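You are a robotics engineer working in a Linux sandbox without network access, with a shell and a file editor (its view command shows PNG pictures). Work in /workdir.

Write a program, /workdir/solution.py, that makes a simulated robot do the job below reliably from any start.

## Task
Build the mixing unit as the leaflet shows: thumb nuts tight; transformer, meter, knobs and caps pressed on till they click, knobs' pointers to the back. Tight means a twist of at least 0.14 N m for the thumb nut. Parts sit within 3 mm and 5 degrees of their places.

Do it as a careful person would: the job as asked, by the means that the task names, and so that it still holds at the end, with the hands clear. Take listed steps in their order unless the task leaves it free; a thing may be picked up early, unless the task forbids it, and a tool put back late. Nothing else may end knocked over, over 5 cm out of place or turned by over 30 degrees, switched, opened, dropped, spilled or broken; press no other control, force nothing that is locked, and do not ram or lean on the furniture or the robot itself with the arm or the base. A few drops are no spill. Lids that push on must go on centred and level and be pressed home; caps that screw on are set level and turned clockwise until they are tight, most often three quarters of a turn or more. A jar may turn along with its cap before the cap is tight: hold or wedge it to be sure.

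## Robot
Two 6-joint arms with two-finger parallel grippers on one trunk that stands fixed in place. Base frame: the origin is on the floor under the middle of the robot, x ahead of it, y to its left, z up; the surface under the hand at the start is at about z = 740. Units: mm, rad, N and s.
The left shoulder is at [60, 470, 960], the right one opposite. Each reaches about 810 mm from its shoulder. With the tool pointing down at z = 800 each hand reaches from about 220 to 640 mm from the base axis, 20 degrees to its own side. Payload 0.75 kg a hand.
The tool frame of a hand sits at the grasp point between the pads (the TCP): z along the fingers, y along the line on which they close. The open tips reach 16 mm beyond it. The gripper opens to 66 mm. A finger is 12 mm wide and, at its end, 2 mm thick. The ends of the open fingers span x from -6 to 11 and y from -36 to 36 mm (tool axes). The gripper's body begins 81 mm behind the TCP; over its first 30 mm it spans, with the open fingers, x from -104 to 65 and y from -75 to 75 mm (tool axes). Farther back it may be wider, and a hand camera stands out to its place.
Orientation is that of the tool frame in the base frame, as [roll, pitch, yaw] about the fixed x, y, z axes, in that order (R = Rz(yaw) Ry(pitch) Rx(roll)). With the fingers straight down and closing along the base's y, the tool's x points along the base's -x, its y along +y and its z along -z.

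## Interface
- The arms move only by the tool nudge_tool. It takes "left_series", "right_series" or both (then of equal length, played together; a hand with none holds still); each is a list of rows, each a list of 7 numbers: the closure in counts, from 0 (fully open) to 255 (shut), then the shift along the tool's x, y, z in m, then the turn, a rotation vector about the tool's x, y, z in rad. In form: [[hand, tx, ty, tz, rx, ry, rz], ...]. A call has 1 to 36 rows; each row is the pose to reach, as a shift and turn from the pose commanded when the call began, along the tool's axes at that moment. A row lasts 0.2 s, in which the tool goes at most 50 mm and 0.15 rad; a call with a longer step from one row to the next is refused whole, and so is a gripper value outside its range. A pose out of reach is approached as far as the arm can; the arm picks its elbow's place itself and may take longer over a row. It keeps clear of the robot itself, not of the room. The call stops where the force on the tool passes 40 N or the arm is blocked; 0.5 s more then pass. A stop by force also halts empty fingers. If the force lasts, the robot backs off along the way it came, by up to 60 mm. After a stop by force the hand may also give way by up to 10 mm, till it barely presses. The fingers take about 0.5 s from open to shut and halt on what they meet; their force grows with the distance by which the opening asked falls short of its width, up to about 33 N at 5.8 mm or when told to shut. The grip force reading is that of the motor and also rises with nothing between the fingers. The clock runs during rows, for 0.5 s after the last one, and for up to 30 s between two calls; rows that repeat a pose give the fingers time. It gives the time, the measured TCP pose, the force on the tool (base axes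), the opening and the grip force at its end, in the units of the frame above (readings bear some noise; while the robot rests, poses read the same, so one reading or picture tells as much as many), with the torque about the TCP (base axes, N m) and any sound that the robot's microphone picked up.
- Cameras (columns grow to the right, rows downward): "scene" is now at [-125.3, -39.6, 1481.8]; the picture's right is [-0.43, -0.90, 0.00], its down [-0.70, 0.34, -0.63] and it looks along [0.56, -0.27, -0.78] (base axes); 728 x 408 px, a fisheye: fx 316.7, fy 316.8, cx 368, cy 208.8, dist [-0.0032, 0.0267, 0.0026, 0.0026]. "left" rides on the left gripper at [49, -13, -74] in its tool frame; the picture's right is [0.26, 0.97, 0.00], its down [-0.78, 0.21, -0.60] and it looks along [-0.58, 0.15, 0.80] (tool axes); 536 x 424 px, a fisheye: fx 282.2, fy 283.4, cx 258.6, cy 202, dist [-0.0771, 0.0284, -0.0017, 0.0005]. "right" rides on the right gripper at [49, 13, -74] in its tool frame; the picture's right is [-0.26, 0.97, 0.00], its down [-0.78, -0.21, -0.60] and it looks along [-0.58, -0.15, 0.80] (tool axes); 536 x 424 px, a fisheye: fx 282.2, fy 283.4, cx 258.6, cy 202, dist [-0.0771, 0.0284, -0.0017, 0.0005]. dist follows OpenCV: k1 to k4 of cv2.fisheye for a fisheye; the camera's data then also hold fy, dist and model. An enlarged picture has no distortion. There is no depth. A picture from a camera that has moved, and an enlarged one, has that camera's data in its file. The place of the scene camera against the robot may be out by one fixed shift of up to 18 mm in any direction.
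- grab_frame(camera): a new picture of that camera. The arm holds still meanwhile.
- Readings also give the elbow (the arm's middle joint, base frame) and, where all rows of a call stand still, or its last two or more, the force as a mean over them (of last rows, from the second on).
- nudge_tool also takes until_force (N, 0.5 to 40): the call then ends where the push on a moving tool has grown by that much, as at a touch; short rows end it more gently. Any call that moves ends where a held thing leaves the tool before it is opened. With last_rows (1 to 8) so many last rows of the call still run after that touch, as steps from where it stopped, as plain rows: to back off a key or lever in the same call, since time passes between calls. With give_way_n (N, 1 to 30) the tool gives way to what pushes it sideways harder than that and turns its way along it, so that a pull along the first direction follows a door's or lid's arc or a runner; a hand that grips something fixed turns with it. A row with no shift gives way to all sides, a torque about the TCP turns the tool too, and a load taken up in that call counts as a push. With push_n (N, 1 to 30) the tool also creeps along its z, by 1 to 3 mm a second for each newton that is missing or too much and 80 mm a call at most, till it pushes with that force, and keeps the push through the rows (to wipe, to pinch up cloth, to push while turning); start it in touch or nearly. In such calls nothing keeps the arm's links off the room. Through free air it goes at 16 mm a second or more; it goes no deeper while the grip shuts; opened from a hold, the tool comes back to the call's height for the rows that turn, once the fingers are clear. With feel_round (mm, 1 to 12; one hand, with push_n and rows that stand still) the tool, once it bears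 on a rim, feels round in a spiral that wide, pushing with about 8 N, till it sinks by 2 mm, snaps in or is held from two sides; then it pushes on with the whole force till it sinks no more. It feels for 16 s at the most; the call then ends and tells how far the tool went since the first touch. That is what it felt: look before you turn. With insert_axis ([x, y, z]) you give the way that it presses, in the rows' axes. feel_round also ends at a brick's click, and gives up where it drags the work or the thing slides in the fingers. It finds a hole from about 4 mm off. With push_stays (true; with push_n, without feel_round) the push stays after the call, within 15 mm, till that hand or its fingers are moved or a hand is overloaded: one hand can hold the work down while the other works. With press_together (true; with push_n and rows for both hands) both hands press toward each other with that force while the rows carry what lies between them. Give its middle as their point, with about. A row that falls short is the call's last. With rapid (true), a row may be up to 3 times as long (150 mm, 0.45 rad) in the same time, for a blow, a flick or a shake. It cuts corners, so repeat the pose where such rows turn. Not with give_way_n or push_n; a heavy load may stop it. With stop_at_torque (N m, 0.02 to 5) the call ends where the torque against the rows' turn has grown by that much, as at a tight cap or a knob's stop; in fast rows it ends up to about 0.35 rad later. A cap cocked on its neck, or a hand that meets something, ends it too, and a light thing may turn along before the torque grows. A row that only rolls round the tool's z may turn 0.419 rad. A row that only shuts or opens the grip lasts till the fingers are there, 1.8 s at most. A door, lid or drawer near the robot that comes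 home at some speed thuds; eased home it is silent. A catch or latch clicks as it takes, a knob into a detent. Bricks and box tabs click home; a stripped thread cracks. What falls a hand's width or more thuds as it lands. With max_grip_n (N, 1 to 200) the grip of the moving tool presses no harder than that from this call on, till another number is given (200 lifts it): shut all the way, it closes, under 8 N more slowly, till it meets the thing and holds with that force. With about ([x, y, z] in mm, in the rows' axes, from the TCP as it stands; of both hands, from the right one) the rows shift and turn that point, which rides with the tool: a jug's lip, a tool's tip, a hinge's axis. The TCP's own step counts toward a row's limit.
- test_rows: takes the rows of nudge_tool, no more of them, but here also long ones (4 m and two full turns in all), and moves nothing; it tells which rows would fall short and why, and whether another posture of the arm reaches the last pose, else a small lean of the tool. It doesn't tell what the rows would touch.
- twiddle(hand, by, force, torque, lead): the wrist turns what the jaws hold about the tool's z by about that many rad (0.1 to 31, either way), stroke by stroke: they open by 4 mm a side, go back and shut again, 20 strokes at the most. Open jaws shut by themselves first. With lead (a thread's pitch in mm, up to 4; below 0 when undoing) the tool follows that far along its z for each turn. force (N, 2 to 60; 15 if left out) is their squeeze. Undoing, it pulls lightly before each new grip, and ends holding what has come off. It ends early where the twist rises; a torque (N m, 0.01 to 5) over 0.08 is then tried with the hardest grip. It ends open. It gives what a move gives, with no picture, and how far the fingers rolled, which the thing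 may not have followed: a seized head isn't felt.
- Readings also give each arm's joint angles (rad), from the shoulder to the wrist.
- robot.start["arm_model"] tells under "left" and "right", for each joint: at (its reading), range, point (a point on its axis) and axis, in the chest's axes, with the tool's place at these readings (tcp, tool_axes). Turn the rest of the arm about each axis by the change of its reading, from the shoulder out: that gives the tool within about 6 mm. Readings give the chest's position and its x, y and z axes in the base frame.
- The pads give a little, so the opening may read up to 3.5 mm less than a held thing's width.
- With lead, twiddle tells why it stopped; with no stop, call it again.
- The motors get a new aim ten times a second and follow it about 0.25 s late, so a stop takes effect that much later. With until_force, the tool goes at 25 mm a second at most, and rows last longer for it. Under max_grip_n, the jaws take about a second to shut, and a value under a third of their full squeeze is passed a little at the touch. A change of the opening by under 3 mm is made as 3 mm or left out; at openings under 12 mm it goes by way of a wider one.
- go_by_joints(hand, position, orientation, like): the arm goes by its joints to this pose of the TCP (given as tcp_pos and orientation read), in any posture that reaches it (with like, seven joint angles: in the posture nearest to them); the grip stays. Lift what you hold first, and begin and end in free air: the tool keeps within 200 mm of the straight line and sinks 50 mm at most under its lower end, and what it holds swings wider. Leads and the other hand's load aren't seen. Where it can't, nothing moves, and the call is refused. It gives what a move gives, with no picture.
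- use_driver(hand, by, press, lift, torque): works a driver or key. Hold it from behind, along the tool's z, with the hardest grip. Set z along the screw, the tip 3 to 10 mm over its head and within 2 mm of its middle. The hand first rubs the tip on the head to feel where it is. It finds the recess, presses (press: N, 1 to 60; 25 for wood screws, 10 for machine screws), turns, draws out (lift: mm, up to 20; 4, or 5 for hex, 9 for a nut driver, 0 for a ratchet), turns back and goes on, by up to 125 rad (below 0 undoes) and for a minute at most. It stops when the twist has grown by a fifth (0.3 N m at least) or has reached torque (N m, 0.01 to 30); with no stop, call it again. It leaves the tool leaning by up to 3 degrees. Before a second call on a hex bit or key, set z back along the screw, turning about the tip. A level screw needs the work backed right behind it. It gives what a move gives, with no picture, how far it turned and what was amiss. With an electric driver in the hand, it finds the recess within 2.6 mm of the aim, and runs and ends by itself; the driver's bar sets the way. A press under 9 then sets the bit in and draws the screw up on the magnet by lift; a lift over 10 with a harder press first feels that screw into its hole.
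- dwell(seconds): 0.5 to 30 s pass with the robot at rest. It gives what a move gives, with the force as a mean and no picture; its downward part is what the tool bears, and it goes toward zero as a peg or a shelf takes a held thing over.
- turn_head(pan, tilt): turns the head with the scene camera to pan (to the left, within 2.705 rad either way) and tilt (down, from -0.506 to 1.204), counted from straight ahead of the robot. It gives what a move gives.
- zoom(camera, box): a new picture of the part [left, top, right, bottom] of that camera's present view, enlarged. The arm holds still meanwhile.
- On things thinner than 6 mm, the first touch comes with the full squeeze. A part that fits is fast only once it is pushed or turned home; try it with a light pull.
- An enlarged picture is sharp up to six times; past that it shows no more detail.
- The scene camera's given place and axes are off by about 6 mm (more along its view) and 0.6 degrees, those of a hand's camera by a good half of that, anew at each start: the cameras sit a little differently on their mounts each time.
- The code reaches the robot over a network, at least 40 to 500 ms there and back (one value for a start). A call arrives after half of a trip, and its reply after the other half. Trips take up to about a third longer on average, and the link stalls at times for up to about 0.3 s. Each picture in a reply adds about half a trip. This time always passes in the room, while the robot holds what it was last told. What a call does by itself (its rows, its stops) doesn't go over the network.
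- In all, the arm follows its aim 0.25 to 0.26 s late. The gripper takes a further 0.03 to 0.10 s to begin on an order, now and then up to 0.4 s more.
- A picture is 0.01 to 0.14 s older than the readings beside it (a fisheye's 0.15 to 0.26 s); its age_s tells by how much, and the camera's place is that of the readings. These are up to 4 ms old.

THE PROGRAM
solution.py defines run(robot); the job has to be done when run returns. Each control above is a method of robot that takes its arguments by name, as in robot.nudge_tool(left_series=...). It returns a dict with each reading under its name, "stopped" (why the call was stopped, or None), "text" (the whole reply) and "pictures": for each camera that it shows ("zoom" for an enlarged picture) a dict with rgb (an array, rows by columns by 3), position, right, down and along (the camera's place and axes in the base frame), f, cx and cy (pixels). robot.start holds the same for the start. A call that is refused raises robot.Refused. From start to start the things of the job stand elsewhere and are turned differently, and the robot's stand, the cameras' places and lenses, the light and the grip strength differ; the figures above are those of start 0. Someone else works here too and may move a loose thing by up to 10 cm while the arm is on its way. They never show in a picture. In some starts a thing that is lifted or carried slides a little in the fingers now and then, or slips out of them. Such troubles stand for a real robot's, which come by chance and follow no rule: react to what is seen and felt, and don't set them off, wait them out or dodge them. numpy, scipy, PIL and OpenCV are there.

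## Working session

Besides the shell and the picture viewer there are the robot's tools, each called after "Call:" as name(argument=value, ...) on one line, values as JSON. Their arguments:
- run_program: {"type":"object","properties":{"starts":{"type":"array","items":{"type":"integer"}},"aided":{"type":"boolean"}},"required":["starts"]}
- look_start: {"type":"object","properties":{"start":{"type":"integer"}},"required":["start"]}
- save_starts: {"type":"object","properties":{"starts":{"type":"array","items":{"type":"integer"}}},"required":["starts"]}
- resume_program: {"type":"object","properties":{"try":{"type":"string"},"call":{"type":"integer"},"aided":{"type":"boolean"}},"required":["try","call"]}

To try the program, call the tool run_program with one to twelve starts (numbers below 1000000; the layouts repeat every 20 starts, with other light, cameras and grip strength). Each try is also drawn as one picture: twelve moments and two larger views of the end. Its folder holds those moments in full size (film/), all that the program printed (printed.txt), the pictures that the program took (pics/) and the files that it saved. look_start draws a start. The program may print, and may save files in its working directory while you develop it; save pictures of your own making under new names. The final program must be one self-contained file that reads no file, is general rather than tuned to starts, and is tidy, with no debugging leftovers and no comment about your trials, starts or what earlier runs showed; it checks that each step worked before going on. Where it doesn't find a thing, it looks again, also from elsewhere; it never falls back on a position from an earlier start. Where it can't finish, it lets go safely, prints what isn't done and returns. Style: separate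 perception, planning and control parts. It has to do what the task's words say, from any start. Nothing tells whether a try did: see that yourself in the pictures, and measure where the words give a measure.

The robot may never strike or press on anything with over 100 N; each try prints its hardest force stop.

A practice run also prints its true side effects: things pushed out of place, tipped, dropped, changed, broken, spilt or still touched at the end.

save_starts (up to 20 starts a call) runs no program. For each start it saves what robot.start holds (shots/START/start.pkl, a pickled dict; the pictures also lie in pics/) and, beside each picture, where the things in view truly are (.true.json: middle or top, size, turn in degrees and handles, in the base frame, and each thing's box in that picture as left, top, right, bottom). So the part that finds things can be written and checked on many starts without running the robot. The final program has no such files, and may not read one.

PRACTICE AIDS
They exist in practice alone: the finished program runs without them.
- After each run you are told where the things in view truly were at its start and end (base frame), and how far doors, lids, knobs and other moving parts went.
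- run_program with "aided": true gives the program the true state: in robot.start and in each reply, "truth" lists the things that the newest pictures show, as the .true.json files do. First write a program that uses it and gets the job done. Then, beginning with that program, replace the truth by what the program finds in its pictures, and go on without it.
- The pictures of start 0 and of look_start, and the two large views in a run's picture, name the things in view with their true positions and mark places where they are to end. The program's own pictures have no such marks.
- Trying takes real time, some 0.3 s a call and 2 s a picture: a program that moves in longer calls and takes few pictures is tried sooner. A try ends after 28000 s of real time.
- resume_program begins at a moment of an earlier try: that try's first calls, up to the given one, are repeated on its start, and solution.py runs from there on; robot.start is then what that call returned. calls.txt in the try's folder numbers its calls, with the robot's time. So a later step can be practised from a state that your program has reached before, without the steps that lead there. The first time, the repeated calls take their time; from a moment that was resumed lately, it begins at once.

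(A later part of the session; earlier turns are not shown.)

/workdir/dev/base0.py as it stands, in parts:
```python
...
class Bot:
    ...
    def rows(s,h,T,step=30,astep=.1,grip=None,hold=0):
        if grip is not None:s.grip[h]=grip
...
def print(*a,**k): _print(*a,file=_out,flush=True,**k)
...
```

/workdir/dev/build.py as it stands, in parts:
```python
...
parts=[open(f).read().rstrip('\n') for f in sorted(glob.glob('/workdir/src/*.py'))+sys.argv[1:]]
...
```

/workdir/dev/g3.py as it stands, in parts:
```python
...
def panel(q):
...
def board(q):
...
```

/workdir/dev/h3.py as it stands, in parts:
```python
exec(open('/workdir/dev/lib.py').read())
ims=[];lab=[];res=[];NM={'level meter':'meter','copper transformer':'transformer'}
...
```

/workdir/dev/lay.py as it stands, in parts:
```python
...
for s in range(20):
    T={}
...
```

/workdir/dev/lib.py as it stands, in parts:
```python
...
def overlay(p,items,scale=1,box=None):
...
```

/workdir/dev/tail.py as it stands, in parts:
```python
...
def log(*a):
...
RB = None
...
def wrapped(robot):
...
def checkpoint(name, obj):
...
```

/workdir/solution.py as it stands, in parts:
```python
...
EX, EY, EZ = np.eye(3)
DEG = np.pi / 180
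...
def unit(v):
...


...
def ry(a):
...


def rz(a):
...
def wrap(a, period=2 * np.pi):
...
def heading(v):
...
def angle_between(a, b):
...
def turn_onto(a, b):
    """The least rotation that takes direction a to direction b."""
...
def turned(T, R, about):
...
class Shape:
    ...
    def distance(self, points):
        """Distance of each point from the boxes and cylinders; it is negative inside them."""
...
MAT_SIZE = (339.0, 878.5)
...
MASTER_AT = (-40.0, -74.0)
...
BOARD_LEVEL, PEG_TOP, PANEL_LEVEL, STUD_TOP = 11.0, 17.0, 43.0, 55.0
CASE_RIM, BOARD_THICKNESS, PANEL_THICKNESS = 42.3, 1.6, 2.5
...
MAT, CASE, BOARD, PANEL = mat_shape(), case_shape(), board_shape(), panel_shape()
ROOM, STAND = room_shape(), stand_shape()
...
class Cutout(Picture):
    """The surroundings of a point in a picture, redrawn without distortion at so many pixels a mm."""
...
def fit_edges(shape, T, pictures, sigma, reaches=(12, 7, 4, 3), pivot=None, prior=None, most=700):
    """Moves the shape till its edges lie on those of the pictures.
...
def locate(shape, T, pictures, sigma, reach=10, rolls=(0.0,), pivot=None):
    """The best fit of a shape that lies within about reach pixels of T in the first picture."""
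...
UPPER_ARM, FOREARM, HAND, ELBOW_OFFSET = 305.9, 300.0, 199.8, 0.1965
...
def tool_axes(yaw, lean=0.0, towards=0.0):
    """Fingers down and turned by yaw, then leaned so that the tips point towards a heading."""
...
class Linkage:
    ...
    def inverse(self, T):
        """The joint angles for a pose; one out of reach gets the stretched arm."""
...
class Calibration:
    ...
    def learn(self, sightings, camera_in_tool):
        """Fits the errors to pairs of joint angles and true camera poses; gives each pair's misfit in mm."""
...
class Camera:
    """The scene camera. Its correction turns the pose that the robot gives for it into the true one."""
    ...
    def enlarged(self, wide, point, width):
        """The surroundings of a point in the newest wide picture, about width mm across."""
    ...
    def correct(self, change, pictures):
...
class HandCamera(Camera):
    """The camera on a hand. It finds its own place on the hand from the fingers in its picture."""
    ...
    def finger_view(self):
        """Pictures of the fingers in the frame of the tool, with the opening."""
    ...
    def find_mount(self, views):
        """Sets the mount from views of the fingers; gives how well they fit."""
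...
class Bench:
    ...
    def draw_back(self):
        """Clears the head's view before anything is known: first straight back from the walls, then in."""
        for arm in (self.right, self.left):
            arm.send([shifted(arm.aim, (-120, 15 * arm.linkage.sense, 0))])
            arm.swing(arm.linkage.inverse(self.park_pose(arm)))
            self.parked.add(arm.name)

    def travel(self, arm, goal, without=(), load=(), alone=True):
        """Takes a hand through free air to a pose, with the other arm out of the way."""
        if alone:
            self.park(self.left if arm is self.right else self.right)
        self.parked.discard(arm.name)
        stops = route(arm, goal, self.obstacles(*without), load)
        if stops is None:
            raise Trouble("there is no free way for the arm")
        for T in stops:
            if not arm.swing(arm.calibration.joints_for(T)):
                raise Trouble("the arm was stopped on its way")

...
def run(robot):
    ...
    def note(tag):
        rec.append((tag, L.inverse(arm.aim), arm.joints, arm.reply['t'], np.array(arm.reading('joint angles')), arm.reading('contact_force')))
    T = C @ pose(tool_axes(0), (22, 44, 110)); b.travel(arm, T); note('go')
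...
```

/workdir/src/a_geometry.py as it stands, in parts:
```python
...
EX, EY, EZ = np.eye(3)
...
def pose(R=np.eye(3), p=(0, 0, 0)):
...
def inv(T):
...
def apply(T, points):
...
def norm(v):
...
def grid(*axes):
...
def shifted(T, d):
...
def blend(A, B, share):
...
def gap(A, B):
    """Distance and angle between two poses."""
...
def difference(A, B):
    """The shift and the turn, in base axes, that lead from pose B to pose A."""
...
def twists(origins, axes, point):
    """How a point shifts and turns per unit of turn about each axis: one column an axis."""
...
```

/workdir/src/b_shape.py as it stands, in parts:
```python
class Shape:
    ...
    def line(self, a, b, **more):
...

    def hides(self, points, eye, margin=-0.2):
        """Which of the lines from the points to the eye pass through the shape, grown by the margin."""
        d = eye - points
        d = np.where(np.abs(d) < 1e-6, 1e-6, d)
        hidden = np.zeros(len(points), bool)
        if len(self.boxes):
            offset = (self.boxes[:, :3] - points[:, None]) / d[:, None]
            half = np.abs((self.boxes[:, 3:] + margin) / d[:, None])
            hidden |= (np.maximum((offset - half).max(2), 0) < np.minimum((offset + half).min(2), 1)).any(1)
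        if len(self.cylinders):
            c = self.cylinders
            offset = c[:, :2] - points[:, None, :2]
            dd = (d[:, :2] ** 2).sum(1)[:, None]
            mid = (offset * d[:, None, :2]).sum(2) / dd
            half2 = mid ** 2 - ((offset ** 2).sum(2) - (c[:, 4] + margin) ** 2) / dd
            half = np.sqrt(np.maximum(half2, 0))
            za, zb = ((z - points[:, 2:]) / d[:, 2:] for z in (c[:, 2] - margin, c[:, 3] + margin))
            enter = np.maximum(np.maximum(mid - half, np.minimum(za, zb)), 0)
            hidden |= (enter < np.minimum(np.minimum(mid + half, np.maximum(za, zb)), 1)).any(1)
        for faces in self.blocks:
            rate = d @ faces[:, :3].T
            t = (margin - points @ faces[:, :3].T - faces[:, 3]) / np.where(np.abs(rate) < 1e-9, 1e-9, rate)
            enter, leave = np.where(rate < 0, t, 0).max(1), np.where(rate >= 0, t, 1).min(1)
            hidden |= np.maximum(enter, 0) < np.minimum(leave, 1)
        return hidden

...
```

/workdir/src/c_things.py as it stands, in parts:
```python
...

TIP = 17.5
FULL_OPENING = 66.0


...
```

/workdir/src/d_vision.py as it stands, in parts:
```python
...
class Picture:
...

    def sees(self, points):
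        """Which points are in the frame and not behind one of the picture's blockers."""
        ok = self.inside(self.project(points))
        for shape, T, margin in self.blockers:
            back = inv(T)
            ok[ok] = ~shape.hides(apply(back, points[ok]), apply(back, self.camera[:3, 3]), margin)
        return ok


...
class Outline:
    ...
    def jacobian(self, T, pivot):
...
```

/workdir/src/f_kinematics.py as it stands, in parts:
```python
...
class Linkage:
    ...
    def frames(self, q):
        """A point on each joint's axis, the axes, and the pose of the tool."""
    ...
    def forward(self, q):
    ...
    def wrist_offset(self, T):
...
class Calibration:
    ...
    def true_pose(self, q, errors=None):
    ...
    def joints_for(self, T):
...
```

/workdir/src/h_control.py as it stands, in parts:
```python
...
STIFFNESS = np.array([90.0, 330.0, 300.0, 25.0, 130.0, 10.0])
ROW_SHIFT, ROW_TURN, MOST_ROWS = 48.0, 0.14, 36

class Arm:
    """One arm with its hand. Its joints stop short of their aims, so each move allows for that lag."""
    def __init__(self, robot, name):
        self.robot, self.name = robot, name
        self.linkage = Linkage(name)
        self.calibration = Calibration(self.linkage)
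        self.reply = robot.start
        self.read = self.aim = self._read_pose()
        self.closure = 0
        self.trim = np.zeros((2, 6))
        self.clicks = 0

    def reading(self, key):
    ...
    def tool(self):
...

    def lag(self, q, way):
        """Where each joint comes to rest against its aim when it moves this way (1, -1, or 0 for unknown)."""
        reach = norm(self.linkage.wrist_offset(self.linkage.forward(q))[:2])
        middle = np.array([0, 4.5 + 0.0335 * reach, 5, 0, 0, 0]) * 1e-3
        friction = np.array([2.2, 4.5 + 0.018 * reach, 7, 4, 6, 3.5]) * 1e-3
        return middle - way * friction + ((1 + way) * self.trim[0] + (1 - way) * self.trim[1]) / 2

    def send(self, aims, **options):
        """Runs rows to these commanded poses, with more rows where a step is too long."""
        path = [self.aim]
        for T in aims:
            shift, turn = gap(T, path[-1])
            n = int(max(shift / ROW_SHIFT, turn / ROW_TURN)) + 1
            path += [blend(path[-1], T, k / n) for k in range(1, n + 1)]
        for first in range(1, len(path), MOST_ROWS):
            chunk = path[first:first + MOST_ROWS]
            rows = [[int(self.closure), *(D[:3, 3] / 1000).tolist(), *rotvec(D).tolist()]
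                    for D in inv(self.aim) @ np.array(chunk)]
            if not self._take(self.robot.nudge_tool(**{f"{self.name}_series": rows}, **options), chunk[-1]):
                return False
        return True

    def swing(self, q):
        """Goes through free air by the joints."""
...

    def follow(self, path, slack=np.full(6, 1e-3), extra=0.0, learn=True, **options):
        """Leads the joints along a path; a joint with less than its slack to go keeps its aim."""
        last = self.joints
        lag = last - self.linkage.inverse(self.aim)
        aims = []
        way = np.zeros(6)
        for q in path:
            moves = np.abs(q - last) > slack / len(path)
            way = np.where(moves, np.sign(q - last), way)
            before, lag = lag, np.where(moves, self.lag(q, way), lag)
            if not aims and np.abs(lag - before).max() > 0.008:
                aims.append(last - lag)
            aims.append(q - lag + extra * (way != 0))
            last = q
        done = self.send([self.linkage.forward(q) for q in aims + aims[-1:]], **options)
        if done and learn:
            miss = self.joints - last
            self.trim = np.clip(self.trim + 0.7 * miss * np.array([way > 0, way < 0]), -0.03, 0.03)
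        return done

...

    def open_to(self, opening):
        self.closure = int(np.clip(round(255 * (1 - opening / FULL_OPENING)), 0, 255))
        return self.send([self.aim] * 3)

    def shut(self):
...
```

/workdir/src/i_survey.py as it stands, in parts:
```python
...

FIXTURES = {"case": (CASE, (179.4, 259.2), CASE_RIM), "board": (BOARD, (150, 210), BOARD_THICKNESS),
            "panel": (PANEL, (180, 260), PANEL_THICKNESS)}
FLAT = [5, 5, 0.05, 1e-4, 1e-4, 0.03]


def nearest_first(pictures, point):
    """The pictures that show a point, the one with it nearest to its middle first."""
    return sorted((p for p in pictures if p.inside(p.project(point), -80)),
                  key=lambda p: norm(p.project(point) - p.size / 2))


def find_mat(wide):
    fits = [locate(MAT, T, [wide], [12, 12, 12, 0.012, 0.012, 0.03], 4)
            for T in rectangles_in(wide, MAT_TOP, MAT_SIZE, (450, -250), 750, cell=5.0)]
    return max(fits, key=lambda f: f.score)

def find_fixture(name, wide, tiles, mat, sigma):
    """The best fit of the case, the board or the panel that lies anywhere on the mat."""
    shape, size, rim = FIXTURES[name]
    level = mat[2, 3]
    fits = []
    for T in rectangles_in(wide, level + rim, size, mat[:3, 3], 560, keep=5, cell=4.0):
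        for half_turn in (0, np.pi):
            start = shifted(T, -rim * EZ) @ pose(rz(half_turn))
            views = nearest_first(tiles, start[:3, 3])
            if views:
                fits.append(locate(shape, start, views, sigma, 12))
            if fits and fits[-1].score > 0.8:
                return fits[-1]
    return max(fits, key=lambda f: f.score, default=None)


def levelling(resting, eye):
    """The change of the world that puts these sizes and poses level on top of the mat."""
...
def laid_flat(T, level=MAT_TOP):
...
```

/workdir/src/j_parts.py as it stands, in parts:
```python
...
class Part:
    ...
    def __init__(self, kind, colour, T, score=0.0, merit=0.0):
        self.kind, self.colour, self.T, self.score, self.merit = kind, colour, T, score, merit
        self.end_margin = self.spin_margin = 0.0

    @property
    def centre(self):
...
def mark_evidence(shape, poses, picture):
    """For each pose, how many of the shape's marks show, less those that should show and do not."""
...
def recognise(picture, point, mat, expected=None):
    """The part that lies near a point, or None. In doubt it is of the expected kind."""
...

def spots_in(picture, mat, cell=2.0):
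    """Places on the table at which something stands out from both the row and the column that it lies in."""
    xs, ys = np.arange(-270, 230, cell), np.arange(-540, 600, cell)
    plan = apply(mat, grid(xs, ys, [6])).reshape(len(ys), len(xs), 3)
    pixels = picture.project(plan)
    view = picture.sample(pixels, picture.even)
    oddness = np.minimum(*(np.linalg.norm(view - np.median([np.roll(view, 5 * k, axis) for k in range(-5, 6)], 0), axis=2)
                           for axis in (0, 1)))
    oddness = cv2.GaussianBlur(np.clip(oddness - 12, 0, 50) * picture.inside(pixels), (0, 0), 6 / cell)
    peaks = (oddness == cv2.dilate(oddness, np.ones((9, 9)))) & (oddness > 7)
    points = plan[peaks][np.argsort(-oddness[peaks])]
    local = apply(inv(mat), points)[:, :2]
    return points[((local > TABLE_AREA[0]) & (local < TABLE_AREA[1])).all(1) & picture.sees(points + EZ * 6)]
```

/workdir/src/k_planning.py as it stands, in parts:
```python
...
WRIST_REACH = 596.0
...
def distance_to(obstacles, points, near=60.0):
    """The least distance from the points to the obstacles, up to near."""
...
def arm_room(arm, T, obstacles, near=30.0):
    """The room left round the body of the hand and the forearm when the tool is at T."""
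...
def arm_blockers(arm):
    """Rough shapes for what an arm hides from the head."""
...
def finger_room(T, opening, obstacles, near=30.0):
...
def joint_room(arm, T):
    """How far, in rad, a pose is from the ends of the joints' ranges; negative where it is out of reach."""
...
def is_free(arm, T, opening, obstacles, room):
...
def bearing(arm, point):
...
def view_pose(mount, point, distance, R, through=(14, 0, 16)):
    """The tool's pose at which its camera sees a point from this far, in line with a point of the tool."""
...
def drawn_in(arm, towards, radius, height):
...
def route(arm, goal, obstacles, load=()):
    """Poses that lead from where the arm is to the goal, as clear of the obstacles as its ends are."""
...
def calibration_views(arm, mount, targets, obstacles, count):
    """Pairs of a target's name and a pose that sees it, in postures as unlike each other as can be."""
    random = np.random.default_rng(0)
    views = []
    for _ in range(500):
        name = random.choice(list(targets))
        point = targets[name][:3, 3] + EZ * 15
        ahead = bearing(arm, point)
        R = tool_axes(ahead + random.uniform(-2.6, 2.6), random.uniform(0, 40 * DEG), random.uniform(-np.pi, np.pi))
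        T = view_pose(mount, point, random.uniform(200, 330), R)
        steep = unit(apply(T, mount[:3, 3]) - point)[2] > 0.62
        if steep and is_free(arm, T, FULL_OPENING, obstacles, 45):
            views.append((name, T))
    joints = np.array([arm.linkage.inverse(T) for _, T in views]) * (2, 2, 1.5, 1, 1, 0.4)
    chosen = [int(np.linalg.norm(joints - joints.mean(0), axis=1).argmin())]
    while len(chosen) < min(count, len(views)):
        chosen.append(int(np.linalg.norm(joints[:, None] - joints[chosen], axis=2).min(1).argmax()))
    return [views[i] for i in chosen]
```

```bash
cd /workdir && rm -rf backup/src_0630 && cp -r src backup/src_0630 && python3 - <<'E'
import re
p='src/h_control.py'; s=open(p).read()
a=s.index('    def lag(self'); b=s.index('    def send(self')
s=s[:a]+'''    def jacobian(self, q, point):
        origins, axes, read = self.linkage.frames(q)
        return twists(origins, axes, apply(read, point))

    def give(self, q, point, force):
        """How far each joint yields to a force in N on a point of the tool."""
        return force @ self.jacobian(q, point)[:3] / 1000 / STIFFNESS

    def lag(self, q, way):
        """Where each joint comes to rest against its aim when it moves this way (1, -1, or 0 for not at all)."""
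        reach = norm(self.linkage.wrist_offset(self.linkage.forward(q))[:2])
        sag = np.array([0, 4.5 + 0.0335 * reach, 5, 0, 1, 0]) * 1e-3 + self.give(q, *self.load)
        friction = np.array([2.3, 4.5 + 0.018 * reach, 6, 2.8, 4, 2.5]) * 1e-3
        return sag - way * friction + ((1 + way) * self.trim[0] + (1 - way) * self.trim[1]) / 2

'''+s[b:]
a=s.index('    def follow(self'); b=s.index('    def open_to(self')
s=s[:a]+'''    def follow(self, path, push=0.0, free=True):
        """Leads the joints along a path, with a downward push that grows to so many N.

        At the end the aims go back to the middle of the friction, where the joints do not creep.
        """
        stops = np.array([self.joints, *path])
        ways = np.sign(np.diff(stops, axis=0)) * (np.ptp(stops, axis=0) > 3e-4)
        aims = [q - self.lag(q, way) for q, way in zip(stops, [ways[0], *ways])]
        pushes = push * np.array([0.25, 0.5, 0.75, 1, 1, 1, 0.5] if push else [0])
        aims += [aims[-1] + self.give(stops[-1], PAD, -force * EZ) for force in pushes]
        aims += [stops[-1] - self.lag(stops[-1], 0)]
        done = self.send([self.linkage.forward(q) for q in aims])
        if done and free:
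            miss = np.clip(self.joints - stops[-1], -0.01, 0.01)
            self.trim += 0.3 * miss * np.array([ways[-1] > 0, ways[-1] < 0])
        return done

    def glide(self, T, stride=12.0, **how):
        """Goes straight to a true pose, and slows down towards it."""
        start = self.tool
        shift, turn = gap(T, start)
        shares = 1 - np.linspace(1, 0, int(max(shift, 200 * turn) / stride) + 3)[1:] ** 2
        return self.follow([self.calibration.joints_for(blend(start, T, share)) for share in shares], **how)

    def settle(self, T, point=PAD, lever=25.0, within=0.0, tries=5):
        """Sets a point of the tool right for a dip, with the few joints that do it best.

        A turn counts as much as it moves something lever mm from the point.
        """
        for _ in range(tries):
            q = self.joints
            J = self.jacobian(q, point)
            weights = np.diag([1, 1, 0.35, lever / 2, lever / 2, lever])
            weights[:2, 2] = -J[:2, 1] / J[2, 1]
            wanted = weights @ difference(T @ pose(p=point), self.tool @ pose(p=point))
            choices = []
            for used in grid(*[(0, 1)] * 6):
                A = weights @ J * used
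                step = np.linalg.solve(A.T @ A + 100 * np.eye(6), A.T @ wanted)
                choices.append((norm(A @ step - wanted) ** 2 + norm(A * SCATTER) ** 2 + 100 * step @ step, step))
            step = min(choices, key=lambda choice: choice[0])[1]
            log('      settle', wanted, step * 1e3)
            if norm(wanted) < within or not step.any():
                break
            self.follow([q + 0.7 * step, q + step])

    def dipped(self, q, depth):
        """The joints after the shoulder alone has lowered the tool; no other move is as true to its line."""
        return q - np.eye(6)[1] * depth / self.jacobian(q, PAD)[2, 1]

    def before_dip(self, T, depth):
        return self.calibration.true_pose(self.dipped(self.calibration.joints_for(T), -depth))

    def dip(self, depth):
        q = self.joints
        return self.follow([self.dipped(q, d) for d in np.linspace(0, depth, int(depth / 2.5) + 2)[1:]], free=False)

    def sink(self, depth, push=0.0):
        """Goes straight down from where it is, as far as it can."""
        return self.glide(shifted(self.tool, -depth * EZ), 4.0, push=push, free=False)

    def slacken(self):
        return self.send([self.linkage.forward(self.joints - self.lag(self.joints, 0))])

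'''+s[b:]
s=s.replace('ROW_SHIFT,','SCATTER = np.array([0.9, 1.5, 3.0, 1.5, 2.5, 1.7]) * 1e-3\nNO_LOAD = (np.zeros(3), np.zeros(3))\nROW_SHIFT,',1)
s=s.replace('        self.clicks = 0\n','        self.load = NO_LOAD\n        self.clicks = 0\n')
open(p,'w').write(s)
p='src/b_shape.py'; s=open(p).read()
s=s.replace('''    def hides(self''','''    def add(self, other, at, edges=True):
        """Takes in another shape that stands unturned at a place."""
        x, y, z = at
        self.rows = np.vstack([self.rows, (other.rows + np.r_[at, np.zeros(8)])[:None if edges else 0]])
        self.boxes = np.vstack([self.boxes, other.boxes + (x, y, z, 0, 0, 0)])
        self.cylinders = np.vstack([self.cylinders, other.cylinders + (x, y, z, z, 0)])
        self.bounds = np.array([np.minimum(self.bounds[0], other.bounds[0] + at),
                                np.maximum(self.bounds[1], other.bounds[1] + at)])

    def hides(self''',1)
open(p,'w').write(s)
p='src/c_things.py'; s=open(p).read()
s=s.replace('TIP = 17.5\n','TIP = 17.5\nPAD = np.array([3.0, 0.0, TIP])\n')
open(p,'w').write(s)
p='src/d_vision.py'; s=open(p).read()
s=s.replace('''    def sees(self, points):
        """Which points are in''','''    def in_frame(self, T):
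        """The same picture for work in the frame of a thing that is at T."""
        other = copy.copy(self)
        other.camera = inv(T) @ self.camera
        other.blockers = [(shape, inv(T) @ at, margin) for shape, at, margin in self.blockers]
        return other

    def sees(self, points):
        """Which points are in''',1)
open(p,'w').write(s)
p='src/a_geometry.py'; s=open(p).read()
s='import copy\n'+s
open(p,'w').write(s)
E
python3 dev/lay.py | cut -c1-200 | head -24
```

```text
0 B(534,-43) T(417,-36) c(297,-589) c(309,-694) c(340,-536) c(416,-797,t23) k(307,-810,t90) k(349,-784) k(350,-646) k(391,-692) M(297,103,t112,y-176) P(529,-648) n(318,-101) n(348,78) n(375,37) n(405,
1 B(534,57) T(443,221,t90) c(346,-622) c(373,-670) c(387,-439) c(410,-487) k(273,-499,t90) k(292,-702) k(301,-657) k(332,-469) M(358,116,t90,y151) P(529,-548) n(296,85) n(317,-38) n(389,204,t90) n(395
2 B(584,57) T(362,188) c(321,-633,t90) c(406,-489) c(410,-662) k(344,-518) k(399,-602) k(441,-554) k(460,-674) M(452,191,t90,y114) K(429,-16) P(579,-548) n(348,114) n(360,-16) n(373,36) n(426,79)
3 B(534,107) T(350,260,t90) c(298,-498) c(305,-612) c(315,-552) c(331,-398) k(347,-506) k(358,-445) k(390,-633) k(414,-394) M(386,104,t90,y-3) P(529,-498) n(315,155) n(382,195) n(385,57) n(426,149)
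4 B(534,57) T(270,151,t90) c(297,-493) c(330,-649) c(337,-517) c(408,-582) k(297,-440) k(389,-676) k(389,-488) k(404,-638) M(366,105,t90,y146) P(529,-548) n(300,-30) n(330,59) n(335,181) n(454,186)
5 B(584,107) T(385,194) c(377,-490) c(398,-438) c(401,-652) c(457,-504) k(343,-565) k(352,-625) k(446,-540) k(453,-400) M(435,218,t90,y-9) P(579,-498) n(350,75) n(351,233) n(380,29) n(391,238)
6 B(534,-43) T(296,-14) c(294,-544) c(379,-658) c(384,-727) c(404,-776) k(270,-790,t86) k(303,-677) k(340,-604) k(389,-533) M(445,99,t107,y-153) P(529,-648) n(372,-57) n(381,52) n(424,-54) n(510,103,t
7 B(534,7) T(416,-15) c(295,-633) c(301,-564) c(335,-512) c(403,-703) k(304,-733) k(336,-642) k(393,-503) k(402,-620) M(339,137,t90,y-114) P(529,-598) n(292,27) n(341,-411) n(400,156) n(406,92)
8 B(534,57) T(396,183) c(284,-452,t37) c(298,-564) c(358,-550) c(380,-666) k(292,-629) k(338,-455) k(378,-604) k(411,-496) M(377,93,t90,y-95) P(529,-548) n(294,29) n(307,78) n(323,146) n(457,201,t16)
9 B(534,57) T(432,115) c(280,-528) c(335,-568) c(347,-443) c(352,-483) k(317,-672) k(389,-433) k(399,-591) k(403,-637) M(291,208,t90,y-108) P(529,-548) n(321,8) n(396,205) n(415,10) n(528,225)
10 B(534,107) T(332,65) c(296,-493) c(362,-413) c(400,-567) c(401,-403) k(324,-613) k(380,-503) k(394,-615) k(411,-463) M(403,236,t90,y177) P(529,-498) n(323,162) n(338,105) n(390,139) n(411,86)
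11 B(484,107) T(371,195) c(264,-596) c(306,-643,t34) c(312,-506) c(349,-469) k(264,-511) k(265,-655,t86) k(269,-558) k(346,-572) M(372,119,t90,y-35) P(479,-498) n(293,176) n(300,259,t90) n(323,103) n(
12 B(534,-43) T(376,-49) c(282,-659,t36) c(341,-594) c(345,-636) c(402,-660) k(303,-560) k(338,-703) k(350,-753) k(384,-568) M(445,100,t76,y-35) P(529,-648) n(293,7) n(300,49) n(359,104,t90) n(429,-12
13 B(534,57) T(361,150) c(291,-544) c(313,-465) c(321,-683) c(400,-490) k(291,-589) k(366,-632) k(411,-452) k(413,-605) M(342,-31,t90,y-82) P(529,-548) n(290,9) n(303,173) n(392,205) n(408,24)
14 B(584,7) T(375,67) c(332,-512,t46) c(432,-685) c(450,-732) c(452,-627) k(340,-682) k(360,-573) k(380,-609) k(421,-523) M(457,-31,t90,y72) P(579,-598) n(328,-29,t90) n(356,22) n(388,141) n(448,71)
15 B(534,157) T(408,110) c(301,-367) c(354,-556) c(358,-513) c(369,-383) k(307,-584) k(362,-333) k(397,-519) k(414,-388) M(341,338,t90,y75) P(529,-448) n(306,110) n(359,280) n(383,172) n(440,303,t90)
16 B(584,57) T(423,184) c(323,-554,t90) c(354,-433) c(377,-707,t90) c(396,-630) k(375,-568) k(423,-577) k(439,-433) k(454,-656) M(478,189,t90,y-9) P(579,-548) n(340,36) n(359,158) n(412,39) n(483,70)
17 B(534,-43) T(294,-41) c(325,-580) c(376,-537) c(398,-785) c(408,-737) k(293,-537) k(297,-718) k(348,-625) k(399,-600) M(342,78,t90,y105) P(529,-648) n(299,31) n(334,-80) n(377,-96) n(406,-45)
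18 B(534,57) T(391,186) c(294,-601) c(341,-500) c(352,-571) c(377,-448) k(305,-674) k(306,-520) k(311,-466) k(368,-659) M(310,-19,t90,y-173) P(529,-548) n(325,204,t90) n(350,39) n(401,72) n(468,203,t9
19 B(534,107) T(305,48) c(296,-406) c(349,-558) c(398,-569) c(417,-648,t27) k(267,-516,t90) k(296,-461) k(332,-616) k(379,-501) M(312,249,t109,y160) P(529,-498) n(332,194) n(357,88) n(416,124) n(512,2
```

```bash
cd /workdir && cat > src/l_grips.py <<'E'
# =====================================================================================
# Planning: how to hold a thing, where to put it down, and from where to look at it
# =====================================================================================

HOVER, FINGER_GAP = 38.0, 13.0
UPRIGHT_LEANS = np.array([0, 12, -12, 24, -24, 34]) * DEG
TURNING_LEANS = np.outer([1, -1], [0, 12, 24, 34, 42, 49, 56, 64, 75, 90, 110, 130, 150, 180]).ravel()[1:-1] * DEG


class Grip:
    """The pose of the tool in the frame of the thing that it holds, and the width between the fingers."""

    def __init__(self, point, yaw, lean, width, cost=0.0, depth=0.0, pad=PAD):
        R = tool_axes(yaw, lean, yaw)
        self.G = pose(R, point + R[:, 2] * depth - R @ pad)
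        self.yaw, self.width, self.cost = yaw, width, cost


def board_grips():
    master = np.array([*MASTER_AT, 0])
    for lean in np.arange(-35, 43, 7) * DEG:
        for quarter in range(4):
            yield Grip(master + EZ * (5.5 + 4 * abs(lean)), quarter * np.pi / 2, lean, 15.7, 0.4 * (quarter % 2))
        for yaw in np.arange(0, 360, 10) * DEG:
            yield Grip(master + EZ * (20.5 + 4 * abs(lean)), yaw, lean, 8.1, 0.8)


def panel_grips():
    for x in (-32, 32):
        for yaw in (0, np.pi):
            for lean in (0, 10 * DEG):
                yield Grip(np.array([x, -117, 8]), yaw, lean, 8.0, 0.1 * (x > 0))


def part_grips(part, leans, pad=PAD):
    """Grips on the sides of a part; one that lies is held across its axis, with the fingers level."""
    kind = part.kind
    if not kind.is_round:
        spins = np.arange(4) * np.pi / 2
    elif abs(part.T[2, 2]) < 0.99:
        spins = heading(part.T[2, :3]) + np.array([0, np.pi])
    else:
        spins = [spin for spin in np.arange(0, 360, 20) * DEG if not kind.period or abs(np.cos(spin)) > 0.45]
    deepest = min(4.0, kind.middle[2] - 5)
    for spin in spins:
        crosswise = not kind.is_round and abs(np.sin(spin)) > 0.5
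        for lean in leans:
            for less in (0, 2.5):
                yield Grip(kind.middle, spin, lean, kind.size[0 if crosswise else 1],
                           0.15 * less + 0.2 * crosswise, deepest - less, pad)


def way_up(T):
    """The direction nearest to straight up in which the open fingers leave what is between them."""
    return unit(EZ - T[2, 1] * T[:3, 1])


def awkwardness(arm, poses):
    """A cost for each pose of the tool: it grows with the lean, the stretch of the arm and the turn of the wrist."""
    wrists = poses[:, :3, 3] - poses[:, :3, 2] * HAND + EZ * HOVER - arm.linkage.shoulder
    stretch = np.linalg.norm(wrists, axis=1)
    lean = np.arccos(np.clip(-poses[:, 2, 2], -1, 1))
    turn = wrap(np.arctan2(-poses[:, 0, 1], poses[:, 1, 1]) - np.arctan2(wrists[:, 1], wrists[:, 0]))
    cost = 0.2 * lean + (lean / 0.8) ** 2 + 0.03 * turn ** 2 + (np.maximum(stretch - 550, 0) / 60) ** 2
    return np.where((stretch < WRIST_REACH) & (lean < 1.0), cost, np.inf)


def can_reach_in(arm, T, opening, obstacles):
    """Whether the open hand can come down to a pose."""
    poses = [shifted(T, way_up(T) * height) for height in (0, 12, HOVER)]
    return (all(joint_room(arm, P) > 0 for P in poses)
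            and all(finger_room(P, opening, obstacles, 3) > 2.2 and arm_room(arm, P, obstacles, 10) > 9 for P in poses))


def plan_carry(arm, start, grips, goals, around_start, around_goal):
    """The best grip and goal with which the arm can take a thing from its start and leave it, or None.

    goals gives, for a grip, the poses at which the thing may be left and their costs.
    """
    options = []
    for grip in grips:
        taking = grip.cost + awkwardness(arm, (start @ grip.G)[None])[0]
        if np.isfinite(taking):
            poses, costs = goals(grip)
            costs = costs + taking + awkwardness(arm, poses @ grip.G)
            options += [(costs[i], grip, poses[i]) for i in np.argsort(costs)[:40] if np.isfinite(costs[i])]
    takes = {}
    for _, grip, goal in sorted(options, key=lambda option: option[0]):
        if grip not in takes:
            takes[grip] = can_reach_in(arm, start @ grip.G, grip.width + FINGER_GAP, around_start)
        if takes[grip] and can_reach_in(arm, goal @ grip.G, grip.width + FINGER_GAP - 4, around_goal):
            return grip, goal
    return None


def seat_goals(seat, period):
    """A seat in each of the turns that are as good."""
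    poses = np.array([seat @ pose(rz(spin)) for spin in np.arange(0, 6.28, period or 20 * DEG)])
    return lambda grip: (poses, np.zeros(len(poses)))


def free_spots(arm, mat, things, near):
    """Clear places on the mat in easy reach of an arm, with a cost that grows as they are cramped or far from a point."""
    points = apply(mat, grid(np.arange(-145, 150, 10), np.arange(-410, 420, 10), [0]))
    reach = np.linalg.norm((points - arm.linkage.shoulder)[:, :2], axis=1)
    points = points[(reach > 280) & (reach < 572)]
    room = np.min([shape.distance(apply(inv(T), points + EZ * 6)) for shape, T in things], 0)
    costs = np.maximum(55 - room, 0) / 40 + np.linalg.norm(points - near, axis=1) / 250
    spots = []
    for i in np.argsort(costs):
        if len(spots) < 7 and room[i] > 26 and all(norm(points[i] - other) > 35 for other, _ in spots):
            spots.append((points[i], costs[i]))
    return spots


def resting_goals(arm, kind, spots):
    """A part on free spots: upright, so near to it that it tips up, or else lying with its top to the arm."""
    def goals(grip):
        poses, costs = [], []
        for tilt, cost in ((0, 0), (14, 0.2), (-14, 0.2), (90, 4), (-90, 4)):
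            R = rz(grip.yaw) @ ry(tilt * DEG) @ rz(-grip.yaw)
            T = pose(R, -R @ kind.middle * (1, 1, 0) - EZ * (kind.skin @ R.T)[:, 2].min())
            for spot, cramp in spots:
                turns = shifted(np.eye(4), spot) @ YAWS @ T
                away = np.arctan2(-turns[:, 1, 2], -turns[:, 0, 2]) - bearing(arm, spot)
                poses += [turns]
                costs += [cost + cramp + (abs(tilt) > 45) * wrap(away) ** 2]
        return np.concatenate(poses), np.concatenate(costs)
    return goals


YAWS = np.array([pose(rz(yaw)) for yaw in np.arange(0, 360, 24) * DEG])


def plan_view(arm, mount, point, obstacles, side=None, distance=138.0, slant=32 * DEG):
    """A free pose from which the hand's camera sees a point at about this slant, from a given side or from any."""
    poses = np.array([view_pose(mount, point, distance, tool_axes(yaw, lean * DEG, yaw + aside * DEG))
                      for yaw in np.arange(0, 360, 20) * DEG for lean in (0, 12, 24, 36) for aside in (0, 60, -60, 180)])
    to_eye = unit(poses[:, :3, :3] @ mount[:3, 3] + poses[:, :3, 3] - point)
    if side is None:
        off = np.arccos(to_eye[:, 2]) - slant
    else:
        off = np.arccos(np.clip(to_eye @ (unit(side * (1, 1, 0)) * np.sin(slant) + EZ * np.cos(slant)), -1, 1))
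    costs = 0.5 * awkwardness(arm, poses) + 6 * off ** 2
    return next((poses[i] for i in np.argsort(costs)
                 if np.isfinite(costs[i]) and is_free(arm, poses[i], 50, obstacles, 15)), None)


E
python3 - <<'E'
p='/workdir/src/j_parts.py'; s=open(p).read()
s=s.replace('''        self.end_margin = self.spin_margin = 0.0
''','''        self.shape = kind.shape
        self.end_margin = self.spin_margin = 0.0
''',1)
s=s.replace('''def spots_in(''','''def nearest_turn(kind, T, like):
    """Of the poses in which a part looks as it does at T, the one that is turned most like another."""
    if not kind.period:
        return pose(turn_onto(like[:3, 2], T[:3, 2]) @ like[:3, :3], T[:3, 3])
    return min((T @ pose(rz(spin)) for spin in np.arange(0, 6.28, kind.period)), key=lambda P: gap(P, like)[1])


def track(kind, T, picture, sigma, reach):
    """The fit of a part that is within reach mm of a pose, with the same end up."""
    middle = apply(T, kind.middle)
    view = Cutout(picture, middle, 2 * reach + 1.6 * kind.size.max(), 4.5)
    rolls = (0.0,) if kind.is_round else (0.0, 0.2, -0.2)
    found = locate(kind.plain, T, [view], sigma, reach * view.scale, rolls, middle).T
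    if kind.period == 2 * np.pi:
        turns = found @ kind.turns[0]
        merits = mark_evidence(kind.shape, turns, view)
        found = turns[merits.argmax()] if merits.max() > max(merits[0] + 3, 8) else found
    prior = pose(found[:3, :3], middle - found[:3, :3] @ kind.middle)
    return fit_edges(kind.shape, found, [view], sigma, (6, 4, 3), middle, prior)


def spots_in(''',1)
open(p,'w').write(s)
p='/workdir/src/i_survey.py'; s=open(p).read()
a=s.index('FIXTURES = {'); b=s.index('def nearest_first')
s=s[:a]+'''FLAT = [5, 5, 0.05, 1e-4, 1e-4, 0.03]


class Fixture:
    """The case, the board or the panel. Its outline is a rectangle of this size at the height of its rim."""

    def __init__(self, name, shape, size, rim, weight):
        self.name, self.shape, self.size, self.rim, self.weight = name, shape, size, rim, weight
        self.T = None


'''+s[b:]
s=s.replace('def find_fixture(name, wide','def find_fixture(fixture, wide').replace('shape, size, rim = FIXTURES[name]','shape, size, rim = fixture.shape, fixture.size, fixture.rim')
open(p,'w').write(s)
p='/workdir/src/k_planning.py'; s=open(p).read()
s=s.replace('''"""Pairs of a target's name and a pose''','''"""Pairs of a target and a pose''').replace('''        name = random.choice(list(targets))
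        point = targets[name][:3, 3] + EZ * 15''','''        target = targets[random.integers(len(targets))]
        point = target.T[:3, 3] + EZ * 15''').replace('views.append((name, T))','views.append((target, T))')
open(p,'w').write(s)
E
cat > src/m_bench.py <<'E'
# =====================================================================================
# The bench: the robot's hands and head, and what is known about the things on the table
# =====================================================================================


class Trouble(Exception):
    """A step did not go as planned; it may be tried again."""


class Bench:
    def __init__(self, robot):
        self.robot = robot
        self.head = Camera(robot, "scene")
        self.left, self.right = Hand(self, "left"), Hand(self, "right")
        self.hands = (self.left, self.right)
        self.mat = None
        self.case = Fixture("case", copy.deepcopy(CASE), (179.4, 259.2), CASE_RIM, 0.0)
        self.board = Fixture("board", BOARD, (150, 210), BOARD_THICKNESS, 1.0)
        self.panel = Fixture("panel", PANEL, (180, 260), PANEL_THICKNESS, 2.0)
        self.fixtures = [self.case, self.board, self.panel]
        self.parts = []
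        self.doubts = []

    def things(self, *without):
        """The shapes and poses of all that lies on the table."""
        return [(thing.shape, thing.T) for thing in self.fixtures + self.parts
                if thing not in without and all(thing is not hand.held for hand in self.hands)]

    def obstacles(self, *without):
        return [(ROOM, self.mat), (STAND, np.eye(4))] + self.things(*without)

    def set_up(self):
        for hand in (self.right, self.left):
            hand.draw_back()
        self.note_parts(self.map_table())
        for hand in self.hands:
            hand.calibrate()

    def head_pictures(self, wide):
        pictures = [self.head.enlarged(wide, apply(self.mat, (-20, y, 0)), 400) for y in (-350, -100, 150, 400)]
        for picture in pictures:
            picture.blockers = arm_blockers(self.left.arm) + arm_blockers(self.right.arm)
        return pictures

    def map_table(self):
        """Finds the mat and the three large things on it, and levels the head's camera by them."""
        for head in (None, (-0.3, 0.9), (-0.6, 0.8), (0.1, 0.8)):
            if head:
                self.robot.turn_head(pan=head[0], tilt=head[1])
            wide = self.head.wide()
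            mat = find_mat(wide)
            if mat.score < 0.7:
                continue
            self.mat = mat.T
            tiles = self.head_pictures(wide)
            resting = [(MAT_SIZE, fit_edges(MAT, mat.T, tiles, [12, 12, 12, 0.012, 0.012, 0.03], (12, 8, 5, 3)).T)]
            change = levelling(resting, wide.camera[:3, 3])
            self.head.correct(change, [wide, *tiles])
            mat = change @ resting[0][1]
            fits = {f: find_fixture(f, wide, tiles, mat, [5, 5, 2, 0.005, 0.005, 0.03]) for f in self.fixtures}
            log('map', [fit and round(fit.score, 2) for fit in fits.values()])
            if any(fit is None or fit.score < 0.55 for fit in fits.values()):
                continue
            change = levelling([(MAT_SIZE, mat)] + [(f.size, fit.T) for f, fit in fits.items()], wide.camera[:3, 3])
            self.head.correct(change, [wide, *tiles])
            self.mat = laid_flat(change @ mat)
            for fixture, fit in fits.items():
                T = laid_flat(change @ fit.T)
                fixture.T = fit_edges(fixture.shape, T, nearest_first(tiles, T[:3, 3]), FLAT, (4, 3)).T
            return tiles
        raise Trouble("the mat, the case, the board or the panel is not to be seen")

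    def note_parts(self, pictures):
        """Adds the small parts in these pictures that are not yet known, and the spots that it can't make out."""
        fixtures = [(fixture.shape, fixture.T) for fixture in self.fixtures]
        for picture in pictures:
            picture.blockers += [(shape, T, 1.0) for shape, T in fixtures]
        for picture in pictures:
            for point in spots_in(picture, self.mat):
                if (nearest_first(pictures, point)[0] is picture and distance_to(fixtures, point[None] - EZ * 6) > 6
                        and distance_to(self.things(), point[None]) > 4):
                    part = recognise(picture, point, self.mat)
                    if part and part.score > 0.65 and distance_to(self.things(), part.centre[None]) > 4:
                        self.parts.append(part)
                    else:
                        self.doubts.append((point, part))
        log('parts', [(p.name, p.centre.round().tolist(), round(p.tilt / DEG)) for p in self.parts], 'doubts', len(self.doubts))


E
cat > src/n_hand.py <<'E'
# =====================================================================================
# Control: what a hand does with its arm and its camera
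# =====================================================================================

SEARCH = [(0, 0), (0, 0), (0.9, 0), (-0.9, 0), (0, 0.9), (0, -0.9), (0, 0), (1.1, 1.1), (-1.1, -1.1), (1.1, -1.1),
          (-1.1, 1.1)]
DIP_GAP = 3.5


class Hand:
    def __init__(self, bench, name):
        self.bench, self.name = bench, name
        self.arm = Arm(bench.robot, name)
        self.camera = HandCamera(bench.robot, self.arm)
        self.parked = False
        self.held = self.hold = self.grip = None

    # ----- free air -----

    def park_pose(self):
        return drawn_in(self.arm, (-60 if self.name == "left" else -100) * DEG, 185, 1000)

    def draw_back(self):
        """Clears the head's view before anything is known: first straight back from the walls, then in."""
        self.arm.send([shifted(self.arm.aim, (-120, 15 * self.arm.linkage.sense, 0))])
        self.arm.swing(self.arm.linkage.inverse(self.park_pose()))
        self.parked = True

    def park(self):
        if not self.parked:
            self._go(self.park_pose())
            self.parked = True

    def travel(self, goal):
        """Goes through free air to a pose, with the other arm out of the way."""
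        for other in self.bench.hands:
            if other is not self:
                other.park()
        self.parked = False
        self._go(goal)

    def _go(self, goal):
        load = [apply(self.hold, self.held.shape.rows[::8, :3])] if self.held else []
        stops = route(self.arm, goal, self.bench.obstacles(), load)
        if stops is None:
            raise Trouble("there is no free way for the arm")
        for T in stops:
            if not self.arm.swing(self.arm.calibration.joints_for(T)):
                raise Trouble("the arm was stopped on its way")

    def glide(self, T):
        if not self.arm.glide(T):
            raise Trouble("the hand was stopped on its way")

    def calibrate(self):
        """Learns where the camera sits, and where the hand truly is, from looks at the large things."""
        arm, camera = self.arm, self.camera
        views = calibration_views(arm, camera.mount, self.bench.fixtures, self.bench.obstacles(), 10)
        self.travel(views[0][1])
        fingers = []
        for opening in (46, 30, 14):
            arm.open_to(opening)
            fingers.append(camera.finger_view())
        log('mount', camera.find_mount(fingers), difference(camera.mount, camera.given_mount) * SC)
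        arm.open_to(0)
        sightings = []
        for fixture, T in views:
            self.travel(T)
            wide = camera.wide()
            sure = len(sightings) >= 3
            fit = locate(fixture.shape, fixture.T, [wide], [8, 8, 8, 0.05, 0.05, 0.05],
                         20 if sure else 45, (0,) if sure else (-0.05, 0, 0.05), wide.camera[:3, 3])
            if fit.score > 0.5:
                sightings.append((arm.joints, fixture.T @ inv(fit.T) @ wide.camera))
                misfits = arm.calibration.learn(sightings, camera.mount)
        log('misfits', misfits, 'hand', arm.calibration.errors[18:] * SC)

    # ----- looks -----

    def sight(self, fixture, wide=None):
        """The pose of the case, the board or the panel as the hand sees it from where it is."""
        wide = wide or self.camera.wide()
        if self.held:
            wide = copy.copy(wide)
            wide.blockers = wide.blockers + [(self.held.shape, self.arm.tool @ self.hold, 1.5)]
        for reach, rolls in ((12, (0,)), (50, (0, 0.06, -0.06))):
            fit = locate(fixture.shape, fixture.T, [wide], [6, 6, 2, 0.012, 0.012, 0.04], reach, rolls)
            log('    sight', fixture.name, round(fit.score, 2), fit.count, difference(fit.T, fixture.T) * SC)
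            snap(wide, [(fixture.shape, fit.T)], 'sight')
            if fit.score > 0.5 and fit.count > 60:
                fixture.T = laid_flat(fit.T)
                return fit.T
        raise Trouble(f"the {fixture.name} is not where it was")

    def close_up(self, point, width):
        return self.camera.enlarged(self.camera.wide(), point, width)

    def view(self, point, expected, side=None):
        """The part near a point as it looks from close by, or None."""
        T = plan_view(self.arm, self.camera.mount, point, self.bench.obstacles(), side,
                      slant=(32 if side is None else 42) * DEG)
        if T is None:
            return None
        self.travel(T)
        if self.arm.opening < 45:
            self.arm.open_to(50)
        picture = self.close_up(point, 80)
        part = recognise(picture, point, self.bench.mat, expected)
        log('    view', part and (part.name, round(part.score, 2), part.centre - point, round(part.tilt / DEG), round(part.end_margin), round(part.spin_margin)))
        snap(picture, [(part.shape, part.T)] if part else [], 'view')
        return part if part and part.score > 0.55 else None

    def follow_up(self, thing):
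        """Where a thing lies just now, as seen from over it."""
        if isinstance(thing, Fixture):
            return self.sight(thing)
        picture = self.close_up(thing.centre, 70)
        fit = track(thing.kind, thing.T, picture, [4, 4, 0.8, 0.02, 0.02, 0.2], 7)
        log('    track', round(fit.score, 2), difference(fit.T, thing.T) * SC)
        snap(picture, [(thing.shape, fit.T)], 'track')
        if fit.score < 0.55:
            raise Trouble(f"the {thing.name} is not where it was")
        thing.T = nearest_turn(thing.kind, fit.T, thing.T)
        return thing.T

    def check_hold(self):
        """Measures how the held thing lies in the hand; gives the wide picture that it took."""
        if self.arm.opening < self.grip.width - 4.5:
            raise Trouble(f"the {self.held.name} has slipped out of the fingers")
        wide, tool = self.camera.wide(), self.arm.tool
        if isinstance(self.held, Fixture):
            picture = wide.in_frame(tool)
            fit = locate(self.held.shape, self.hold, [picture], [3, 1, 3, 0.05, 0.05, 0.05], 16, pivot=PAD)
        else:
            picture = self.camera.enlarged(wide, apply(tool @ self.hold, self.held.kind.middle), 62).in_frame(tool)
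            fit = track(self.held.kind, self.hold, picture, [2, 0.5, 0.8, 0.01, 0.04, 0.1], 4)
            fit.T = nearest_turn(self.held.kind, fit.T, self.hold)
        log('    hold', round(fit.score, 2), difference(fit.T @ inv(self.hold) @ pose(p=PAD), pose(p=PAD)) * SC, self.arm.opening)
        snap(picture, [(self.held.shape, fit.T)], 'hold')
        if fit.score < 0.45:
            raise Trouble(f"the {self.held.name} is not in the hand as it should be")
        self.hold = fit.T
        return wide

    # ----- taking and leaving -----

    def take(self, thing, grip):
        """Comes down on a thing, shuts the fingers on it and lifts it."""
        arm = self.arm
        T = thing.T @ grip.G
        self.travel(shifted(T, way_up(T) * HOVER))
        arm.open_to(grip.width + FINGER_GAP)
        seen = self.follow_up(thing)
        if gap(seen @ grip.G, T)[1] > 0.3:
            raise Trouble(f"the {thing.name} has turned")
        T = seen @ grip.G
        self.glide(shifted(T, way_up(T) * 14))
        self.glide(shifted(T, way_up(T) * 1.0))
        arm.settle(T, within=1.3, tries=2)
        log('    at grip', difference(arm.tool @ pose(p=PAD), T @ pose(p=PAD)) * SC)
        opening = arm.shut()
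        log('    shut', opening, grip.width)
        if not -4 < opening - grip.width < 2.5:
            arm.open_to(grip.width + FINGER_GAP)
            self.glide(shifted(T, way_up(T) * HOVER))
            raise Trouble(f"the fingers did not close on the {thing.name} as they should")
        self.held, self.grip = thing, grip
        self.hold = as_held(grip, inv(arm.tool) @ seen)
        if isinstance(thing, Fixture):
            arm.load = (self.hold[:3, 3], -thing.weight * EZ)
        self.glide(shifted(T, EZ * HOVER))
        self.check_hold()

    def let_go(self, gap_=FINGER_GAP):
        """Opens the fingers and rises from what they held."""
        arm = self.arm
        self.held.T = arm.tool @ self.hold
        self.held, arm.load = None, NO_LOAD
        arm.open_to(arm.opening + gap_)
        self.glide(shifted(arm.tool, way_up(arm.tool) * HOVER))

    def put_down(self, goal):
        T = goal @ inv(self.hold)
        self.travel(shifted(T, EZ * HOVER))
        self.glide(shifted(T, EZ * 5))
        self.arm.dip(self.arm.tool[2, 3] - T[2, 3] + 1.5)
        log('    put', difference(self.arm.tool @ self.hold, goal) * SC)
        self.let_go()

    # ----- fitting -----

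    def height_over(self, seat):
        return (self.arm.tool @ self.hold)[2, 3] - seat[2, 3]

    def enter(self, place, entry, depth, aside, lever):
        """Lowers the held thing onto its place on the unit till it has gone in; gives its seat.

        It first meets its place entry mm over its seat and is in when it has sunk by depth from there.
        Its place shows best when it is so far aside.
        """
        arm, case = self.arm, self.bench.case
        for attempt, offset in enumerate(SEARCH):
            if offset == (0, 0):
                self.glide(shifted(case.T @ place @ inv(self.hold), EZ * entry + aside))
                seat = self.sight(case, self.check_hold()) @ place
            T = shifted(seat @ inv(self.hold), (*offset, entry))
            ready = arm.before_dip(T, DIP_GAP)
            if gap(ready, arm.tool)[0] > 4:
                self.glide(ready)
            arm.settle(ready, self.hold[:3, 3], lever, within=0.35)
            arm.dip(self.height_over(seat) - entry + depth + 2)
            height = self.height_over(seat)
            log('   dip', attempt, offset, 'height', round(height, 2), difference(arm.tool @ self.hold, seat) * SC, arm.reading('contact_force'))
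            if height < entry - depth:
                return seat
            arm.dip(height - entry - DIP_GAP)
        raise Trouble(f"the {self.held.name} does not go in")


E
python3 - <<'E'
p='/workdir/src/l_grips.py'; s=open(p).read()
s=s.replace('''def way_up(T)''','''def as_held(grip, T):
    """Where a thing that lay at T in the tool's frame lies once the fingers have squared it and drawn it between them."""
    point = apply(grip.G, PAD)
    T = turned(T, turn_onto(T[:3, :3] @ grip.G[:3, 1], EY), apply(T, point))
    return shifted(T, -EY * apply(T, point)[1])


def way_up(T)''',1)
open(p,'w').write(s)
p='/workdir/src/h_control.py'; s=open(p).read()
s=s.replace("int(depth / 2.5) + 2","int(abs(depth) / 2.5) + 2")
open(p,'w').write(s)
p='/workdir/dev/tail.py'; s=open(p).read()
s+='''SC = np.array([1, 1, 1, 1e3, 1e3, 1e3])
def snap(p, items, tag):
    os.makedirs('ov', exist_ok=True); overlay(p, items, f'ov/{RB.n:04d}_{tag}.jpg')
'''
open(p,'w').write(s)
p='/workdir/dev/lib.py'; s=open(p).read()
s+='''
SC = np.array([1, 1, 1, 1e3, 1e3, 1e3])
def log(*a): print(*a)
def snap(*a): pass
'''
open(p,'w').write(s)
E
cat > dev/e11.py <<'E'
def run(robot):
    robot = wrapped(robot); b = Bench(robot)
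    b.set_up(); b.right.park()
    checkpoint('setup', b)
    hand = b.right; arm = hand.arm
    place = pose(p=(0, 0, BOARD_LEVEL))
    grip, goal = plan_carry(arm, b.board.T, board_grips(), seat_goals(b.case.T @ place, 2 * np.pi), b.obstacles(), b.obstacles(b.board) + [(BOARD, b.case.T @ place)])
    log('grip', grip.width, grip.yaw / DEG, angle_between(grip.G[:3, 2], -EZ) / DEG)
    hand.take(b.board, grip)
    checkpoint('lifted', b)
    hand.glide(shifted(arm.tool, EZ * 35))
    hand.glide(shifted(b.case.T @ place @ inv(hand.hold), EZ * 58))
    hand.sight(b.case, hand.check_hold())
    seat = hand.enter(place, 6, 3, EZ * 18, 110)
    arm.sink(hand.height_over(seat) + 1, 4); log('sunk', difference(arm.tool @ hand.hold, seat) * SC)
    hand.let_go(); c = hand.sight(b.case); d = hand.sight(b.board); log('board in case', difference(inv(c) @ d, place) * SC)
    hand.park()
    checkpoint('board', b)
E
python3 dev/build.py dev/tail.py dev/e11.py && python3 -c "import ast;ast.parse(open('solution.py').read())"
```

```text
(no output)
```

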